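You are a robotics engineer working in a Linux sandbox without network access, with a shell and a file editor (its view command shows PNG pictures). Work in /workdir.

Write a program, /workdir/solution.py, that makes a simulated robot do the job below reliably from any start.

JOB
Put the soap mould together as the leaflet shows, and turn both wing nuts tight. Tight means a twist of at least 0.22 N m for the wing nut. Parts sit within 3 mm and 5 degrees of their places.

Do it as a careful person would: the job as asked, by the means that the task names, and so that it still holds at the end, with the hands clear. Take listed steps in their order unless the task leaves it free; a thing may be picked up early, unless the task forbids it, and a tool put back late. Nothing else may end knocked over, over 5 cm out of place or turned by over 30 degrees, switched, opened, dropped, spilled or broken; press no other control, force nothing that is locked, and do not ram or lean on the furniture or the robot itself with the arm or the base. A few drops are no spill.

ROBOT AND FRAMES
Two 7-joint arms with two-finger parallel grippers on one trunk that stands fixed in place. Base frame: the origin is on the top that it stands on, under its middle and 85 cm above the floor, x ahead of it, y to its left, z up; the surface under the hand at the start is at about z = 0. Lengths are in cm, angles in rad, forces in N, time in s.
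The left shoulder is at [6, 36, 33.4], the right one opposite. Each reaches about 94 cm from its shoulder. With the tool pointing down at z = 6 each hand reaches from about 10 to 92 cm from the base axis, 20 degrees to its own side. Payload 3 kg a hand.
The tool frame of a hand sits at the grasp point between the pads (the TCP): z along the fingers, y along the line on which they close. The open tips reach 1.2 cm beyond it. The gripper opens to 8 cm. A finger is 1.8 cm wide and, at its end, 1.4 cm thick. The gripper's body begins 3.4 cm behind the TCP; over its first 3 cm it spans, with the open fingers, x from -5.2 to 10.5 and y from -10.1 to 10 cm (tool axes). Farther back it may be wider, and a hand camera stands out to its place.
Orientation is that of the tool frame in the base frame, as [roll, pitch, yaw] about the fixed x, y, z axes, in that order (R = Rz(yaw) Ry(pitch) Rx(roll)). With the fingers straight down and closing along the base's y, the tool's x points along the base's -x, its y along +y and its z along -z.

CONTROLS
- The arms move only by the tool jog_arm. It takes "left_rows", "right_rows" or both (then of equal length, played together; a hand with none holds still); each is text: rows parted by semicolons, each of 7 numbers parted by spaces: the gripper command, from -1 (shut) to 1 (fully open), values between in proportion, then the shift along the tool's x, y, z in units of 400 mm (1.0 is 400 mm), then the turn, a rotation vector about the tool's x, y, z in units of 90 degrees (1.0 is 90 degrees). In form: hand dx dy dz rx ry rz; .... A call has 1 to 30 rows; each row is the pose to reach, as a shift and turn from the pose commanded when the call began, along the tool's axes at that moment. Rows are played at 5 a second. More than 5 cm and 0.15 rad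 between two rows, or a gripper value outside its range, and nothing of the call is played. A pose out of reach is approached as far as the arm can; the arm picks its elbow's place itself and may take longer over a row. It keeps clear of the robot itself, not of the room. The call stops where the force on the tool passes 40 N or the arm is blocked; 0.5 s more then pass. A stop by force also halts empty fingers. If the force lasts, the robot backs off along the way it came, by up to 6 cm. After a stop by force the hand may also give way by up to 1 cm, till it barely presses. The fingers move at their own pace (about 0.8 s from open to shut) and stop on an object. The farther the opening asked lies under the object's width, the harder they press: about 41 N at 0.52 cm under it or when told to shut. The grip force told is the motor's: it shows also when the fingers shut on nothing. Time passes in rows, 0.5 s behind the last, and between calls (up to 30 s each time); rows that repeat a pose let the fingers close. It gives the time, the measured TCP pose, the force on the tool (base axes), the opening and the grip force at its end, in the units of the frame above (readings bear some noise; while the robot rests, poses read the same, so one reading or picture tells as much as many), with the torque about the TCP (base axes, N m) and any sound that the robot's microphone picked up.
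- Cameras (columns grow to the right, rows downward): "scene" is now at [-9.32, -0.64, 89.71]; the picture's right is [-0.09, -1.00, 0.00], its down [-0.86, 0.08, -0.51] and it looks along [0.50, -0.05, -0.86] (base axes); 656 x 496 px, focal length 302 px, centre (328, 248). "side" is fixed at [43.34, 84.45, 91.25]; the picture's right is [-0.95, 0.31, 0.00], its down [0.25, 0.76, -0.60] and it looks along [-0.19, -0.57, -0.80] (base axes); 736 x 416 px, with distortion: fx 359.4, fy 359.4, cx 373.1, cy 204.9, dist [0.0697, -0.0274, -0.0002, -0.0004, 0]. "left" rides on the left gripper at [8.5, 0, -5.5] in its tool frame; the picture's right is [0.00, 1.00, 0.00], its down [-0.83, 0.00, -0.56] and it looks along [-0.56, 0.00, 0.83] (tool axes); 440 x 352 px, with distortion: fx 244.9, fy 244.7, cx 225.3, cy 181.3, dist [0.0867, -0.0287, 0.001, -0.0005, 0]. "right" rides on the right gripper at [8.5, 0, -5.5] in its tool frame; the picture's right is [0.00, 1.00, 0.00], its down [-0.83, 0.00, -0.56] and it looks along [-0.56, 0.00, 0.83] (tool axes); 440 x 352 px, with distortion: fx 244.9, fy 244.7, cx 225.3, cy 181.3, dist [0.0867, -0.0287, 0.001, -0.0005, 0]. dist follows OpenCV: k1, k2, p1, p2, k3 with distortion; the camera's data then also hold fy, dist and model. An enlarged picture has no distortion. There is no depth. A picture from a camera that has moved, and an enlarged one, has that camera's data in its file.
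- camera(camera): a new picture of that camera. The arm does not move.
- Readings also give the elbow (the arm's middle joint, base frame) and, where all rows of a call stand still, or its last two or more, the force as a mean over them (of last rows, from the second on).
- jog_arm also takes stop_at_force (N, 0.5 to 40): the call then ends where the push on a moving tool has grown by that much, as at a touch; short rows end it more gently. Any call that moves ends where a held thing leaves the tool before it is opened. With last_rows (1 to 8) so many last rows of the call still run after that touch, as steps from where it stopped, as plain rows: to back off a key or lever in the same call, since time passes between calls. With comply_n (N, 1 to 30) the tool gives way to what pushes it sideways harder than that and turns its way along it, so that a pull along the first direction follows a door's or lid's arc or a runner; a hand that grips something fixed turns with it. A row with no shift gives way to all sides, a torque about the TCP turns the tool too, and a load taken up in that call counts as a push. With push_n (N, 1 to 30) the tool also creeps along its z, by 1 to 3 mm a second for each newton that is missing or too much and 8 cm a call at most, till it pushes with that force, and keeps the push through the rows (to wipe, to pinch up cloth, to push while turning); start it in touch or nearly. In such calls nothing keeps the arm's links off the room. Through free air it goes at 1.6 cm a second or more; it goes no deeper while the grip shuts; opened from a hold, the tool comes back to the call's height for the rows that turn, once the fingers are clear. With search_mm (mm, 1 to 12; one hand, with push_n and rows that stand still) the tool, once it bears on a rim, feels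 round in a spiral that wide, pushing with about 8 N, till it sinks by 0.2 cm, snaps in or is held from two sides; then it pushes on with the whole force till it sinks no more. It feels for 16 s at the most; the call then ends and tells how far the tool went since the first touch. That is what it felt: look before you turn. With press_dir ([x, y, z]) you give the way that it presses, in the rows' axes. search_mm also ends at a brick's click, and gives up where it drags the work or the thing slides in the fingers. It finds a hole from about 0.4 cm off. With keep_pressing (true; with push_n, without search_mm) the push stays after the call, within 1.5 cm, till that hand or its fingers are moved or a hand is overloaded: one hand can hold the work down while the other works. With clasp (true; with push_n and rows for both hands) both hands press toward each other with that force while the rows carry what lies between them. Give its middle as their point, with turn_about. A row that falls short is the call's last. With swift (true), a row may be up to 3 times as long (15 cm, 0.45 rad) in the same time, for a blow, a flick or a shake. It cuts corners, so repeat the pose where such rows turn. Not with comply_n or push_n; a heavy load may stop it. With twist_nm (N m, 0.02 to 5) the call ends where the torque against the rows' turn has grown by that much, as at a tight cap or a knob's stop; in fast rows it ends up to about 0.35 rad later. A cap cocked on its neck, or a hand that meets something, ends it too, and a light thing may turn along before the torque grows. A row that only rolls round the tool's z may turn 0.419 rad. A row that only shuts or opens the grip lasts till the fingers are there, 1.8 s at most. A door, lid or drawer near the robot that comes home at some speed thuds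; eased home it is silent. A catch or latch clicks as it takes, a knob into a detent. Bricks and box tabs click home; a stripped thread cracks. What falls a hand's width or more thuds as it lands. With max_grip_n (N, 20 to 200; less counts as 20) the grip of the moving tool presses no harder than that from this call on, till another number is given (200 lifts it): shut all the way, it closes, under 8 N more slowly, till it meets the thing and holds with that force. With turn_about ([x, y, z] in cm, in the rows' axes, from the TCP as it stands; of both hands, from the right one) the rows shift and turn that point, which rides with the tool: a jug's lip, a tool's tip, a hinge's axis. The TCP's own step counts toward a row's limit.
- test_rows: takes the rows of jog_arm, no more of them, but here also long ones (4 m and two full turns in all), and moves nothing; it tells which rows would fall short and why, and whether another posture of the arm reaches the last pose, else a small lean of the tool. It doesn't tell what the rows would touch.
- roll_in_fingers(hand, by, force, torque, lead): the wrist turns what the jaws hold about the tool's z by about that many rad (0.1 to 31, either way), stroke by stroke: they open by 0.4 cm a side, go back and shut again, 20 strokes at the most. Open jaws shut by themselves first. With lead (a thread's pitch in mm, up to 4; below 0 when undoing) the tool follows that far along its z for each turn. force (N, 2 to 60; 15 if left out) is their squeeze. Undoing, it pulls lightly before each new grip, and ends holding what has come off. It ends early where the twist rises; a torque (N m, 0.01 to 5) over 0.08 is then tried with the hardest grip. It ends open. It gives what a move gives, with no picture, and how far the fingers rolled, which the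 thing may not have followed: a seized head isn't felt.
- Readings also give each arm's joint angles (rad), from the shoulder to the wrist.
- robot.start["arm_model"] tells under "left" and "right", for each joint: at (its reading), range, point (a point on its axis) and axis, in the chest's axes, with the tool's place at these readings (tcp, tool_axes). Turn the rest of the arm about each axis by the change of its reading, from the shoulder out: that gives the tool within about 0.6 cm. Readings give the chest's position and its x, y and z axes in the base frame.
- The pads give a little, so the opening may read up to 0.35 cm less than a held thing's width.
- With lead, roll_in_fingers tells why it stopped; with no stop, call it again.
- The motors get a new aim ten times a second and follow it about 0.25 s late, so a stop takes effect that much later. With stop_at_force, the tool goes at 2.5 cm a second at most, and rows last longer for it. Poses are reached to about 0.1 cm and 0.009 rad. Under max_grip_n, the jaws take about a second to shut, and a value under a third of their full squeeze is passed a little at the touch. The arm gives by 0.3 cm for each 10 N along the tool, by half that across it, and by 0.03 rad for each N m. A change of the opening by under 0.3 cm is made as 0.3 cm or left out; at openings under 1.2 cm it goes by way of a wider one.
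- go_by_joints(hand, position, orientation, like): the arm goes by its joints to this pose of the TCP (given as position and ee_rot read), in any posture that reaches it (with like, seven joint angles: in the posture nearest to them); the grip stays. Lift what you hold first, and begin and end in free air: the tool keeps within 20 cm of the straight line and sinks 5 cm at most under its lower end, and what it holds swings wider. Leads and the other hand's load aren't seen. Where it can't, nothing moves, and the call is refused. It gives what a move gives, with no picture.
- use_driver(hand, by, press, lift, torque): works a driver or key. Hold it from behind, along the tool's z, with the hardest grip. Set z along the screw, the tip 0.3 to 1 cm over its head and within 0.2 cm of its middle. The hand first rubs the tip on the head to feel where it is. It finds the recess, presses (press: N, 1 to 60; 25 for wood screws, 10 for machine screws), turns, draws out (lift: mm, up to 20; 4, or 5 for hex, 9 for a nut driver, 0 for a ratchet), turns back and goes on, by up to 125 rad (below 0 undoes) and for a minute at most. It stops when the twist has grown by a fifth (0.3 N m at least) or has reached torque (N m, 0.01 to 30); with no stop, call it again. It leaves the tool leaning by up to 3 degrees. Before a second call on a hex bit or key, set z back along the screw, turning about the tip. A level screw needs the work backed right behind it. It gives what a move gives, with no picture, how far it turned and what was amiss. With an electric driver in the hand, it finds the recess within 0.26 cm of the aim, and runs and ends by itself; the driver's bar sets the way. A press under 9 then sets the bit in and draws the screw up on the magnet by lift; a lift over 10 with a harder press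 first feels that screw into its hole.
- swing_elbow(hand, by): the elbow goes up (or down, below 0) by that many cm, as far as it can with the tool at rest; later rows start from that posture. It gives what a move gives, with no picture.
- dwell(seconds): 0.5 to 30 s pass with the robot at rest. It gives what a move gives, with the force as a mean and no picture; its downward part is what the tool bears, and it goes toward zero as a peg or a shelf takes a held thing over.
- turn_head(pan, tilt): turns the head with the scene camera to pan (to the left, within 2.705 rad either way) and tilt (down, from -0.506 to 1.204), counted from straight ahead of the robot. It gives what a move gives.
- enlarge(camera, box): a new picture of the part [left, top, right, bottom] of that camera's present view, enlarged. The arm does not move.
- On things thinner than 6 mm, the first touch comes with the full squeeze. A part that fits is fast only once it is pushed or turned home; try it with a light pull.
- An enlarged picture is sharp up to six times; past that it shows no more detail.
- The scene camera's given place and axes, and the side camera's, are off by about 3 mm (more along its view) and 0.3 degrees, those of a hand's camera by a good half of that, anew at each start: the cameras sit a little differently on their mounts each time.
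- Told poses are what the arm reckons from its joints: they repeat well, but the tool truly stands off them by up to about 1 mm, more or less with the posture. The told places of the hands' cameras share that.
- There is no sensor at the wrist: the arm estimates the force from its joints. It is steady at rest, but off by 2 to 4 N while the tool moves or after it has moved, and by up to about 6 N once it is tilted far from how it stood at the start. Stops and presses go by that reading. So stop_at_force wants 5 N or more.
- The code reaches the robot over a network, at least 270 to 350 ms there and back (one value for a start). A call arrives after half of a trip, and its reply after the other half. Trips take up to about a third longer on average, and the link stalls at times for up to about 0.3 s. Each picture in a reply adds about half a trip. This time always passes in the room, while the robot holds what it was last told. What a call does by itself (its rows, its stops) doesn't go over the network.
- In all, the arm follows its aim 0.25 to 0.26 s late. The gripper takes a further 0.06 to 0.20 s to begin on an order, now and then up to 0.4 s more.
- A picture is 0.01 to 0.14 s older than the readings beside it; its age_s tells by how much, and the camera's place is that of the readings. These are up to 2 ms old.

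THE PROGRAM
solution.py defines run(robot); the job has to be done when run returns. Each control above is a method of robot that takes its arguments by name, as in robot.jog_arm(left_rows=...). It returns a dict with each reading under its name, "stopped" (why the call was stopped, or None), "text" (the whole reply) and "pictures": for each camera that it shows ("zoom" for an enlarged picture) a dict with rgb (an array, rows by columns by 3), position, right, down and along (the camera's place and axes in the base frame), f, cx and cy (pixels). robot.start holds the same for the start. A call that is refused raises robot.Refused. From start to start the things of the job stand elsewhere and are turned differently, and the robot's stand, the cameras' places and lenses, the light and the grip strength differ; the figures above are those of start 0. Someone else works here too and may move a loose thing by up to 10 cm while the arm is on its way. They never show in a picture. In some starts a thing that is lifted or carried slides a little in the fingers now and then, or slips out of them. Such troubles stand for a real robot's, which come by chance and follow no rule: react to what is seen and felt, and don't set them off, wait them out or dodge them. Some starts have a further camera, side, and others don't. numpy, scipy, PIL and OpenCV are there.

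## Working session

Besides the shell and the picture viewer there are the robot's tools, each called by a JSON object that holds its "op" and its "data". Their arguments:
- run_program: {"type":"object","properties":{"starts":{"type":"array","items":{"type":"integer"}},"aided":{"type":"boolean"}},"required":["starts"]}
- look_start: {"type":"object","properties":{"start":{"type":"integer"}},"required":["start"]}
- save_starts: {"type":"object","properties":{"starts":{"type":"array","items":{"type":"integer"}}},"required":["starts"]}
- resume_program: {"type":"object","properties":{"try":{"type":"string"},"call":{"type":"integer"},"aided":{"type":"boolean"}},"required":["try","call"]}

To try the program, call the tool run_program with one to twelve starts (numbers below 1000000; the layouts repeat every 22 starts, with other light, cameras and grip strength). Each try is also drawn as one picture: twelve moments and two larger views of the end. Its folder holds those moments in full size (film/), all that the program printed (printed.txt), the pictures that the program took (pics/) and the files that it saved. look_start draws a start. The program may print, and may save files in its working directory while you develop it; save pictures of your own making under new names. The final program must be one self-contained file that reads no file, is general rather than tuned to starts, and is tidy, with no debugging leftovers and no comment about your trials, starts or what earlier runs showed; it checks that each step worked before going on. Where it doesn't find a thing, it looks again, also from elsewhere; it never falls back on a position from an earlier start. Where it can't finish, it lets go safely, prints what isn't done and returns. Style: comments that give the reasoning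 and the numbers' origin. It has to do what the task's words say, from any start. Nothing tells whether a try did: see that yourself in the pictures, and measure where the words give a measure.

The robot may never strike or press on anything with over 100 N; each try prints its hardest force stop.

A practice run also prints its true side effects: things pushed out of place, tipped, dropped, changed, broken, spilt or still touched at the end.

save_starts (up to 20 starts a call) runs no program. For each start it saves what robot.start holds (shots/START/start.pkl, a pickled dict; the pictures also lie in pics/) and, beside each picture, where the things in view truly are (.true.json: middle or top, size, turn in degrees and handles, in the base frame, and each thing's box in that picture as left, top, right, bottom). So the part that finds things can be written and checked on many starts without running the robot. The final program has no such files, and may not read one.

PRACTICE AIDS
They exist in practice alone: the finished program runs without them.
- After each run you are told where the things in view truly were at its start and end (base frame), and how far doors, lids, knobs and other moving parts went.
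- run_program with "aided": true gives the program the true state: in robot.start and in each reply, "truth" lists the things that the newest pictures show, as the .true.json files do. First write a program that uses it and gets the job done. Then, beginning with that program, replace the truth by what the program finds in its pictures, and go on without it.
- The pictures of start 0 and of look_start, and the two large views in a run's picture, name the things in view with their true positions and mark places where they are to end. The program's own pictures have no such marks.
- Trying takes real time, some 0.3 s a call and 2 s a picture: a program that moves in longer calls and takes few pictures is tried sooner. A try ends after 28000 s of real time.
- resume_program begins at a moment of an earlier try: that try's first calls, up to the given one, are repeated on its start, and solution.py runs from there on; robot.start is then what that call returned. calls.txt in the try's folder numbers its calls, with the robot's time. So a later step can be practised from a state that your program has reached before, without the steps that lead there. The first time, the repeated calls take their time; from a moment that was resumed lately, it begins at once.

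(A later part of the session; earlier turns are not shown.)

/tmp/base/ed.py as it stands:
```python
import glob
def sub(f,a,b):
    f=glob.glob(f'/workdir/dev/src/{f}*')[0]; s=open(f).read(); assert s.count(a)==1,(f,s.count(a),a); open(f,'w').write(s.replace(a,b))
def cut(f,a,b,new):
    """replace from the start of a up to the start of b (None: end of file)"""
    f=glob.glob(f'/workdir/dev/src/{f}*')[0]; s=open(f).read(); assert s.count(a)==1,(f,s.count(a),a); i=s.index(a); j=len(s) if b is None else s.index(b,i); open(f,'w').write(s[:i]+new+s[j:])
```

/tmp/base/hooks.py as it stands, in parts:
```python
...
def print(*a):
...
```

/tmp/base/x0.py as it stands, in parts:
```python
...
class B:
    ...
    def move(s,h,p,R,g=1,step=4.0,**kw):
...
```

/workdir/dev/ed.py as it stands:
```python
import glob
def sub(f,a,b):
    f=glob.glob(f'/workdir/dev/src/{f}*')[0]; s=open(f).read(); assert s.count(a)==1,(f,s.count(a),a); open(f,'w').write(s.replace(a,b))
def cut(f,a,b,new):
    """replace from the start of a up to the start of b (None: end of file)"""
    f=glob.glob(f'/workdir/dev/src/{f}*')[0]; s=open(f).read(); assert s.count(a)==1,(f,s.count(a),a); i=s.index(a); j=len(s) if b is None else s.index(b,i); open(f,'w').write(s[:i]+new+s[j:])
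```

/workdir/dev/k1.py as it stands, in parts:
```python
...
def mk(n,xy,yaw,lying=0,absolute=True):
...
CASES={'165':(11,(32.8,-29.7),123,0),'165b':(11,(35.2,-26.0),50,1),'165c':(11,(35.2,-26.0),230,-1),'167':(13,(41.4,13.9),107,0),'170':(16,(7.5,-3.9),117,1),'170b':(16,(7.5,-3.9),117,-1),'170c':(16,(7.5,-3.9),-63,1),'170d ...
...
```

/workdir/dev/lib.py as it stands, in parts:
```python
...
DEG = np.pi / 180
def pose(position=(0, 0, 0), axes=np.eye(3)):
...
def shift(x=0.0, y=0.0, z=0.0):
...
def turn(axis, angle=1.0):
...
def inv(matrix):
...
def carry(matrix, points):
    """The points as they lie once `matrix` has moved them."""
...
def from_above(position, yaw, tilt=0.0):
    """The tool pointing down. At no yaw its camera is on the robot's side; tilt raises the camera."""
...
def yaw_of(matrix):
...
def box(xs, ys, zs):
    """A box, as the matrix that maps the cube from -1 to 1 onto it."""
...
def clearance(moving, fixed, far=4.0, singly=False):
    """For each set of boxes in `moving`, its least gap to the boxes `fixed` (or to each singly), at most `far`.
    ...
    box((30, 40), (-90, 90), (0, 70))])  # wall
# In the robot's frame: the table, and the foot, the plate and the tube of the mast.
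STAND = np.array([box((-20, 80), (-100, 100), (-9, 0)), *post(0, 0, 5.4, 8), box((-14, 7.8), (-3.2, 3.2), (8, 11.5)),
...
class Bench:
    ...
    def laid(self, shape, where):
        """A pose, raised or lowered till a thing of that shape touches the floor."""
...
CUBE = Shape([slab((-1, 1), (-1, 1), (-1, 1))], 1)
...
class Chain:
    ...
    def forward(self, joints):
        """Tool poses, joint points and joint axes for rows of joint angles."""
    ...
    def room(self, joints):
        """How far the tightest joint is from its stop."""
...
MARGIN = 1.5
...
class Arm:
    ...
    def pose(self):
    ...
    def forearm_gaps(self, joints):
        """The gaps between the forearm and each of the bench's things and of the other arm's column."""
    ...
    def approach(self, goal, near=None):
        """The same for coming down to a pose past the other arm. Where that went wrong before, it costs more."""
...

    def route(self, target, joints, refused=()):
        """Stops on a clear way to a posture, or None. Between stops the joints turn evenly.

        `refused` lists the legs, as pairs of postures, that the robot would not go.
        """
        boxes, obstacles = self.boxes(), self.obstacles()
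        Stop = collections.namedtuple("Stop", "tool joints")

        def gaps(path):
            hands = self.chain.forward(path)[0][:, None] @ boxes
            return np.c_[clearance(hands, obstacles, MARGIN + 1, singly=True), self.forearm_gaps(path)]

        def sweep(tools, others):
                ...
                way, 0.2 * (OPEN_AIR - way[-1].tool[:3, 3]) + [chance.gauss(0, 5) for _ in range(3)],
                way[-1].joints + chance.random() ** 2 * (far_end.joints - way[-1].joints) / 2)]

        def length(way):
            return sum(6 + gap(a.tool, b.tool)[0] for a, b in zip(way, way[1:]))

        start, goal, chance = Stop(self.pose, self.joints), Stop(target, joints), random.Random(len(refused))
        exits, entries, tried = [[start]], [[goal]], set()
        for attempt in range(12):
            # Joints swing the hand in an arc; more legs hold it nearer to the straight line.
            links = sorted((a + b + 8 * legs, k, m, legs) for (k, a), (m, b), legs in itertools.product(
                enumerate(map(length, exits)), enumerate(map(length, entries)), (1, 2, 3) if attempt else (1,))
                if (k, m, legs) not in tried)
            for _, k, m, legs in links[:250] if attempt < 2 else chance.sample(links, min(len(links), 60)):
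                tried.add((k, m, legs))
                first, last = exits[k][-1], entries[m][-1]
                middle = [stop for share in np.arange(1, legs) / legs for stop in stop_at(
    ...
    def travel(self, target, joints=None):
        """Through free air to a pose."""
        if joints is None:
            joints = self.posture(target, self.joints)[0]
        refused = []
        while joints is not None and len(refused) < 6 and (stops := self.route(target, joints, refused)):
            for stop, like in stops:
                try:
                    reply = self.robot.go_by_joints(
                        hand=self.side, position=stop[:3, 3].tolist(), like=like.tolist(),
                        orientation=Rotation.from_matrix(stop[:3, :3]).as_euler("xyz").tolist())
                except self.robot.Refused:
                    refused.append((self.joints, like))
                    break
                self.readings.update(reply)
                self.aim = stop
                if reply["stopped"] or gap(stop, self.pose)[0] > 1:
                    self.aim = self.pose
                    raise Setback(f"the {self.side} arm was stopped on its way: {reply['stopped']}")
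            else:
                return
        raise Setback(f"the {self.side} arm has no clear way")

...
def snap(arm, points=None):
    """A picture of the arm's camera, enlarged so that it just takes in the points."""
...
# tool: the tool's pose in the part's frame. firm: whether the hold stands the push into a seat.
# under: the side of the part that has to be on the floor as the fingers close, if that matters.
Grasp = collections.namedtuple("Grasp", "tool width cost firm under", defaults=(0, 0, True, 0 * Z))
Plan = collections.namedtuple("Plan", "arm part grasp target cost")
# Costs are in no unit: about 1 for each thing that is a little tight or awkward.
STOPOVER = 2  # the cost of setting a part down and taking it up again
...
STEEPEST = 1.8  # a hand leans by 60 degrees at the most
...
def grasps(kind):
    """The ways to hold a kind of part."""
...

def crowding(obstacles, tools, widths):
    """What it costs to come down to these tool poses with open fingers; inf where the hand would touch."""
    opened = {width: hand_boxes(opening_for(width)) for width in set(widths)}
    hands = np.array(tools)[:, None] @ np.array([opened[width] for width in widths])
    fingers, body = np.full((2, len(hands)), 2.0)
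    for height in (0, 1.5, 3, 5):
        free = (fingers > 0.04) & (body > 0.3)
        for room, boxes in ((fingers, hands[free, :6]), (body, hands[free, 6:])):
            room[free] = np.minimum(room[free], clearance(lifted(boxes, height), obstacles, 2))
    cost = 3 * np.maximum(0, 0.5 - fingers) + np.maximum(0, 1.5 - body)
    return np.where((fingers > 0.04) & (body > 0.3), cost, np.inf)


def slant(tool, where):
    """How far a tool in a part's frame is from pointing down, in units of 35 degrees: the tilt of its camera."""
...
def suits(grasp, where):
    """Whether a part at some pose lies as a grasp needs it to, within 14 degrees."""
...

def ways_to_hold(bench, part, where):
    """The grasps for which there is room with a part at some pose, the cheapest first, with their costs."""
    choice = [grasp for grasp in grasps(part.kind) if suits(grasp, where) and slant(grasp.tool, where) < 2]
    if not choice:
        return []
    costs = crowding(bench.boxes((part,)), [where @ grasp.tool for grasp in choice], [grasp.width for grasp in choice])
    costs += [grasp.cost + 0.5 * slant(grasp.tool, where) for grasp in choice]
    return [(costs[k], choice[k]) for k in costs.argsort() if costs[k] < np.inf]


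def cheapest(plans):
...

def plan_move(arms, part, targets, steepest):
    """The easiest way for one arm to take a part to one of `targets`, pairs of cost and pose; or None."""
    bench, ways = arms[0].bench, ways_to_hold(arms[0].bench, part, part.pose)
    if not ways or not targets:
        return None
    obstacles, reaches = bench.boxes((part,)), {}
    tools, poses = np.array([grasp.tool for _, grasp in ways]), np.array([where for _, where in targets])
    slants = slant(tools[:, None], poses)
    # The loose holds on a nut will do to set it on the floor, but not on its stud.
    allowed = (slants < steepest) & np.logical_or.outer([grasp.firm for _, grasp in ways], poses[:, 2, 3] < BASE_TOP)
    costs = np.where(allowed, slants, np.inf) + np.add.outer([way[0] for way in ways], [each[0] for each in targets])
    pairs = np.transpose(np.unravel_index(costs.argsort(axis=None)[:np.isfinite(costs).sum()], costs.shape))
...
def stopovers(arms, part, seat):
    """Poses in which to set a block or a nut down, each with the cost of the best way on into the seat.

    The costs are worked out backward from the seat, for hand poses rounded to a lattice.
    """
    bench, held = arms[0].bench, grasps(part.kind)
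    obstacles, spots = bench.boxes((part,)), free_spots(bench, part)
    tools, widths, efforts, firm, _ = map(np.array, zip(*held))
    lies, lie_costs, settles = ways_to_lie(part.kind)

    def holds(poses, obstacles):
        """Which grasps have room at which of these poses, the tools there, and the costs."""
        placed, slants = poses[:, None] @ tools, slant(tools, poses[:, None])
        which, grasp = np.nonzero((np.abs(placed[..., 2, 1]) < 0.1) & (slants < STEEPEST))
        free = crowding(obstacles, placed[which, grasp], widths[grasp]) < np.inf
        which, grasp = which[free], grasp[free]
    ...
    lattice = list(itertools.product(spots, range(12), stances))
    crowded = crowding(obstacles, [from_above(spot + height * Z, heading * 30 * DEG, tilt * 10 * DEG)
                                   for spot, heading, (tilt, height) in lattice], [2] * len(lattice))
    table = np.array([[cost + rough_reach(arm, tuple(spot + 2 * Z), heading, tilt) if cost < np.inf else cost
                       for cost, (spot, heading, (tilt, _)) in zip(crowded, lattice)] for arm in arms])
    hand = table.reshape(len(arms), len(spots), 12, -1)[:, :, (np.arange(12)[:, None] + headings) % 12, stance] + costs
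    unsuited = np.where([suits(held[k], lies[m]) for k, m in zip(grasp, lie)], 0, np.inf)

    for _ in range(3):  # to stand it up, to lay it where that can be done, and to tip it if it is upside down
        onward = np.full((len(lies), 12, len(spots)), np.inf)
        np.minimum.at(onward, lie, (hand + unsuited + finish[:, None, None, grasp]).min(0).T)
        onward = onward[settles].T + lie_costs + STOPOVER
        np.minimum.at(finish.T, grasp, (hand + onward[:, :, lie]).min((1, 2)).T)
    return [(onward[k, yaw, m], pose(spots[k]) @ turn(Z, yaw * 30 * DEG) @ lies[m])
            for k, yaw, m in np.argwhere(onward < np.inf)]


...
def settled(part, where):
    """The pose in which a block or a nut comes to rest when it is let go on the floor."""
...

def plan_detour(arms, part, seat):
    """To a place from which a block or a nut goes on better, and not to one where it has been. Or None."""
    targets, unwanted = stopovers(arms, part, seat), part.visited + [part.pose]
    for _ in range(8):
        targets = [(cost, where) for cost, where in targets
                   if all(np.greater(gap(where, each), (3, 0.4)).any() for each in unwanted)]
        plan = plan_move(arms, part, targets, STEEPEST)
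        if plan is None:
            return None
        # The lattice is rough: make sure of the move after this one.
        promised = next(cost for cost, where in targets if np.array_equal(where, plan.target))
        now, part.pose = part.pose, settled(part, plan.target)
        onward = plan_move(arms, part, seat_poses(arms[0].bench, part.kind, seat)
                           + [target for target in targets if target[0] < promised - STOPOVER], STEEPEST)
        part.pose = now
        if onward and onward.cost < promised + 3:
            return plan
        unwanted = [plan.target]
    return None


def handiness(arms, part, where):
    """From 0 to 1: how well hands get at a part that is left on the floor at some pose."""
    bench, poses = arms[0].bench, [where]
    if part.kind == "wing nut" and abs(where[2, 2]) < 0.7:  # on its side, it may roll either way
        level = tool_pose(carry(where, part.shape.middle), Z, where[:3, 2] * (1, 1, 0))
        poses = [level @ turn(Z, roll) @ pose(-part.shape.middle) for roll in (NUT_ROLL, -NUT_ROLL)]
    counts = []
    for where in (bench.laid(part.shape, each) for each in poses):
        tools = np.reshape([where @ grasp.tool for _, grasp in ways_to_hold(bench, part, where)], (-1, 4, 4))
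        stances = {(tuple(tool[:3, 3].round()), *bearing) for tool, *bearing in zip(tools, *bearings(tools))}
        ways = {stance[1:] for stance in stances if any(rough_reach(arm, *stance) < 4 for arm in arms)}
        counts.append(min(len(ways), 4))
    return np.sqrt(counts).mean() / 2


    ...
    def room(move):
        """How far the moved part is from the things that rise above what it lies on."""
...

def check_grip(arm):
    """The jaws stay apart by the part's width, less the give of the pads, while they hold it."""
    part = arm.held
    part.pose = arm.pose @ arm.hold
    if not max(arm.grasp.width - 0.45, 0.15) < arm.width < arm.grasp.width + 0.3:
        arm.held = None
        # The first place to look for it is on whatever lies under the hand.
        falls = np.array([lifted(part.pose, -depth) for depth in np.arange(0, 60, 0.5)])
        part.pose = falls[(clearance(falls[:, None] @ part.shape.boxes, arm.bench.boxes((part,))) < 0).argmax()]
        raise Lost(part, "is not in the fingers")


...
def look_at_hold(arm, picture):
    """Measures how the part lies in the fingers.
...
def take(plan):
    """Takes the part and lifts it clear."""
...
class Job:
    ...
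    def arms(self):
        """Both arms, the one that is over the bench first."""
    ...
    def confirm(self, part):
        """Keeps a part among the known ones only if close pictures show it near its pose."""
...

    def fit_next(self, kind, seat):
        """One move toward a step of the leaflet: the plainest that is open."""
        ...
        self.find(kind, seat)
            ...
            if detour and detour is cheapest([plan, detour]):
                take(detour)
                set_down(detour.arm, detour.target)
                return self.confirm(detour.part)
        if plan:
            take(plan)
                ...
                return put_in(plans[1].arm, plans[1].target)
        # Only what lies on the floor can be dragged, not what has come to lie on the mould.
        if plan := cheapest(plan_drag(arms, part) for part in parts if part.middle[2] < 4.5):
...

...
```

```bash
cd /workdir
cat > /tmp/edit.py <<'E'
from ed import *
sub('25','''# In the robot's frame: the table,''','''# The air over the mould's cells and over the racks. What slips from the fingers there may fall out of their reach.
PITS = np.array([box((-6, 6), (-8.5, 8.5), (0, 99)),
                 box((-4, 40), (-60, -16.7), (0, 99)), box((-9.2, 40), (17.7, 60), (0, 99))])
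# In the robot's frame: the table,''')
sub('50','''    def route(self, target, joints, refused=()):
        """Stops on a clear way to a posture, or None. Between stops the joints turn evenly.

        `refused` lists the legs, as pairs of postures, that the robot would not go.
        """''','''    def route(self, target, joints, refused=(), wary=False):
        """Stops on a clear way to a posture, or None. Between stops the joints turn evenly.

        `refused` lists the legs, as pairs of postures, that the robot would not go.
        A wary way keeps what the hand holds from over the PITS.
        """''')
sub('50','''            hands = self.chain.forward(path)[0][:, None] @ boxes
            return np.c_[clearance(hands, obstacles, MARGIN + 1, singly=True), self.forearm_gaps(path)]
''','''            tools = self.chain.forward(path)[0][:, None]
            found = [clearance(tools @ boxes, obstacles, MARGIN + 1, singly=True), self.forearm_gaps(path)]
            if wary:
                found.append(clearance(tools @ box(*[(0, 0.1)] * 3), self.bench.frame @ PITS, MARGIN + 1, singly=True))
            return np.concatenate(found, 1)
''')
sub('50','''        for attempt in range(12):''','''        for attempt in range(3 if wary else 12):''')
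sub('50','''        refused = []
        while joints is not None and len(refused) < 6 and (stops := self.route(target, joints, refused)):
            for stop, like in stops:''','''        refused, small_load = [], self.held and not self.held.is_board
        while joints is not None and len(refused) < 6:
            stops = small_load and self.route(target, joints, refused, wary=True) or self.route(target, joints, refused)
            if not stops:
                break
            for stop, like in stops:''')
sub('60','''# under: the side of the part that has to be on the floor as the fingers close, if that matters.
Grasp = collections.namedtuple("Grasp", "tool width cost firm under", defaults=(0, 0, True, 0 * Z))''',
'''# under: the side of the part that has to be on the floor as the fingers close, if that matters.
# sure: whether the part stays as it lies when they close, or may turn between them.
Grasp = collections.namedtuple("Grasp", "tool width cost firm under sure", defaults=(0, 0, True, 0 * Z, True))''')
sub('60','''def crowding(obstacles, tools, widths):''','''def nips(part, where):
    """Holds on whatever of a block or a nut the fingers get round, for where its grasps have no room."""
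    points = carry(where, np.r_[part.shape.points, part.shape.spots])
    foot, found = np.r_[carry(where, part.shape.middle)[:2], points[:, 2].min()], []
    for heading, tilt in itertools.product(np.arange(24) * 15 * DEG, np.arange(-20, 51, 10) * DEG):
        # The lowest edge of the tips is beside the part's middle, and just off the floor or over a rack's bar.
        places = list(itertools.product(np.arange(-2, 2.1, 0.5), [0], (0.1, 0.7, 1.6)))
        tools = np.array([from_above(point, heading, tilt) for point in foot + carry(turn(Z, heading), places)])
        tools = tools @ shift(0.9 * np.sign(tilt), 0, -1.2)
        x, y, z = ((points - tools[:, None, :3, 3]) @ tools[0, :3, :3]).transpose(2, 0, 1)
        # How far each point lies inside the outline of the pads, at the end of their way down and on it.
        depths = [np.minimum(0.9 - np.abs(x - height * tools[0, 2, 0]), 1.2 - z + height * tools[0, 2, 2])
                  for height in (0, 0.7, 1.4)]
        (low, high), (inner_low, inner_high) = (
            (np.where(inside, y, 9).min(1), np.where(inside, y, -9).max(1))
            for inside in (np.max(depths, 0) > -0.15, depths[0] > 0.15))
        # A part that widens toward the pads' rim would be squeezed out.
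        flare, bite = np.maximum(high - inner_high, inner_low - low), depths[0].max(1)
        for k in np.flatnonzero((flare < 0.25) & (bite > 0.35) & (high - low < 7)):
            found.append(Grasp(inv(where) @ tools[k] @ shift(y=(low[k] + high[k]) / 2), round(high[k] - low[k], 1),
                               8 * flare[k] + 3 * (0.9 - bite[k]), firm=False, sure=False))
    return found


def crowding(obstacles, tools, widths):''')
sub('60','''def ways_to_hold(bench, part, where):
    """The grasps for which there is room with a part at some pose, the cheapest first, with their costs."""
    choice = [grasp for grasp in grasps(part.kind) if suits(grasp, where) and slant(grasp.tool, where) < 2]
''','''def ways_to_hold(bench, part, where, nipping=False):
    """The grasps or nips for which there is room with a part at some pose, the cheapest first, with their costs."""
    choice = nips(part, where) if nipping else grasps(part.kind)
    choice = [grasp for grasp in choice if suits(grasp, where) and slant(grasp.tool, where) < 2]
''')
sub('60','''def plan_move(arms, part, targets, steepest):
    """The easiest way for one arm to take a part to one of `targets`, pairs of cost and pose; or None."""
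    bench, ways = arms[0].bench, ways_to_hold(arms[0].bench, part, part.pose)
''','''def plan_move(arms, part, targets, steepest, nipping=False):
    """The easiest way for one arm to take a part to one of `targets`, pairs of cost and pose; or None."""
    bench, ways = arms[0].bench, ways_to_hold(arms[0].bench, part, part.pose, nipping)
''')
sub('60','''    tools, widths, efforts, firm, _ = map(np.array, zip(*held))''','''    tools, widths, efforts, firm, *_ = map(np.array, zip(*held))''')
sub('60','''    for _ in range(3):  # to stand it up''','''    # A part that topples in a rack is hard to get at again.
    in_rack = clearance(np.array([pose(spot) @ CUBE.boxes for spot in spots]), bench.frame @ PITS) < 0
    for _ in range(3):  # to stand it up''')
sub('60','''        onward = onward[settles].T + lie_costs + STOPOVER
''','''        onward = onward[settles].T + lie_costs + STOPOVER + 2 * in_rack[:, None, None]
''')
sub('60','''def plan_detour(arms, part, seat):''','''def with_carry(part, targets):
    """Adds the cost of the way to each target: a part is better not carried far."""
    return [(cost + 0.03 * np.linalg.norm(where[:3, 3] - part.middle), where) for cost, where in targets]


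def plan_detour(arms, part, seat):''')
sub('60','''        plan = plan_move(arms, part, targets, STEEPEST)
''','''        plan = plan_move(arms, part, with_carry(part, targets), STEEPEST)
''')
sub('60','''def handiness(arms, part, where):''','''def plan_rescue(arms, part, seat):
    """To nip a block or a nut anyhow, and set it down in the open with the same side up. Or None."""
    lie = settled(part, part.pose)
    targets = [(cost, arms[0].bench.laid(part.shape, where @ inv(lie) @ part.pose))
               for cost, where in stopovers(arms, part, seat) if where[2, :3] @ lie[2, :3] > 0.999]
    return plan_move(arms, part, with_carry(part, targets), STEEPEST, nipping=True)


def handiness(arms, part, where):''')
sub('70','''    if not max(arm.grasp.width - 0.45, 0.15) < arm.width < arm.grasp.width + 0.3:''','''    if not max(arm.grasp.sure * arm.grasp.width - 0.45, 0.15) < arm.width < arm.grasp.width + 0.3:''')
sub('70','''    check_grip(arm)
    look_at_hold(arm, snap(arm))


def set_down''','''    check_grip(arm)
    if arm.grasp.sure:
        look_at_hold(arm, snap(arm))


def set_down''')
sub('80','''        # Only what lies on the floor can be dragged''','''        if plan := cheapest(plan_rescue(arms, part, seat) for part in parts if not part.is_board):
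            return self.move(plan)
        # Only what lies on the floor can be dragged''')
sub('80','''                take(detour)
                set_down(detour.arm, detour.target)
                return self.confirm(detour.part)
''','''                return self.move(detour)
''')
sub('80','''    def fit_next(self, kind, seat):''','''    def move(self, plan):
        """Takes a part to another place on the floor, and looks how it has come to rest."""
        take(plan)
        set_down(plan.arm, plan.target)
        self.confirm(plan.part)

    def fit_next(self, kind, seat):''')
E
PYTHONPATH=dev:$PYTHONPATH python /tmp/edit.py
cat > dev/k3.py <<'E'
from k1 import *
for k in sys.argv[1:]:
    job,b,nut,seat=mk(*CASES[k]); t0=time.time(); n=nips(nut,nut.pose); t1=time.time()
    ways=ways_to_hold(b,nut,nut.pose,True); t2=time.time()
    r=[(round(float(c),1),float(g.width),tl(nut.pose@g.tool),round(yaw_of(nut.pose@g.tool)/DEG),[round(float(a.approach(nut.pose@g.tool)[1]),1) for a in (job.left,job.right)]) for c,g in ways[:40]]
    print(k,'nips',len(n),'free',len(ways),'reach',sum(min(x[4])<99 for x in r),r[:5],f'{t1-t0:.1f} {t2-t1:.1f}s',flush=True)
E
dev/py dev/k3.py 165 165b 165c 167 170 170b 170c 170d;  cat /tmp/base/o1 /tmp/base/o2 | wc -l
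```

```text
165 nips 2076 free 0 reach 0 [] 0.3 0.8s
165b nips 1460 free 3 reach 3 [(3.8, 2.7, 40, -30, [0.1, inf]), (5.1, 2.7, 50, -30, [0.2, inf]), (5.3, 1.4, -20, 105, [0.1, inf])] 0.3 0.4s
165c nips 1451 free 5 reach 5 [(2.5, 4.0, 30, -30, [0.2, inf]), (2.6, 4.0, 40, -30, [0.1, inf]), (3.8, 4.0, 20, -30, [0.1, inf]), (3.8, 4.0, -20, 150, [0.1, inf]), (4.9, 4.0, 30, -30, [0.2, inf])] 0.3 0.4s
167 nips 2114 free 3 reach 3 [(3.7, 4.1, -10, -150, [0.8, 0.1]), (5.9, 4.1, 10, 30, [0.6, 0.1]), (5.9, 4.1, -10, -150, [0.8, 0.1])] 0.4 0.5s
170 nips 1437 free 0 reach 0 [] 0.2 0.5s
170b nips 1435 free 2 reach 2 [(3.6, 1.6, 50, 120, [0.1, inf]), (3.8, 1.5, 50, 120, [0.1, inf])] 0.3 0.4s
170c nips 1437 free 2 reach 2 [(4.0, 1.7, 50, 120, [0.1, inf]), (4.4, 1.5, 50, 120, [0.1, inf])] 0.4 0.6s
170d nips 1435 free 0 reach 0 [] 0.2 0.4s
45
```

```bash
cd /workdir; ps aux | grep -E "mc2|python" | grep -v grep | head; wc -l /tmp/base/o1 /tmp/base/o2; wc -l dev/src/*
```

```text
agent    18430  0.0  0.1   5412  4272 ?        S    21:16   0:00 /bin/bash dev/bg base mc2.py 0 80 80 160
  28 /tmp/base/o1
  22 /tmp/base/o2
  50 total
    23 dev/src/00_head.py
    78 dev/src/10_geometry.py
   194 dev/src/20_shapes.py
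   108 dev/src/25_bench.py
   161 dev/src/30_vision.py
   208 dev/src/35_search.py
   107 dev/src/40_chain.py
   283 dev/src/50_arm.py
   120 dev/src/55_eyes.py
   432 dev/src/60_plans.py
   324 dev/src/70_hands.py
   230 dev/src/80_job.py
  2268 total
```

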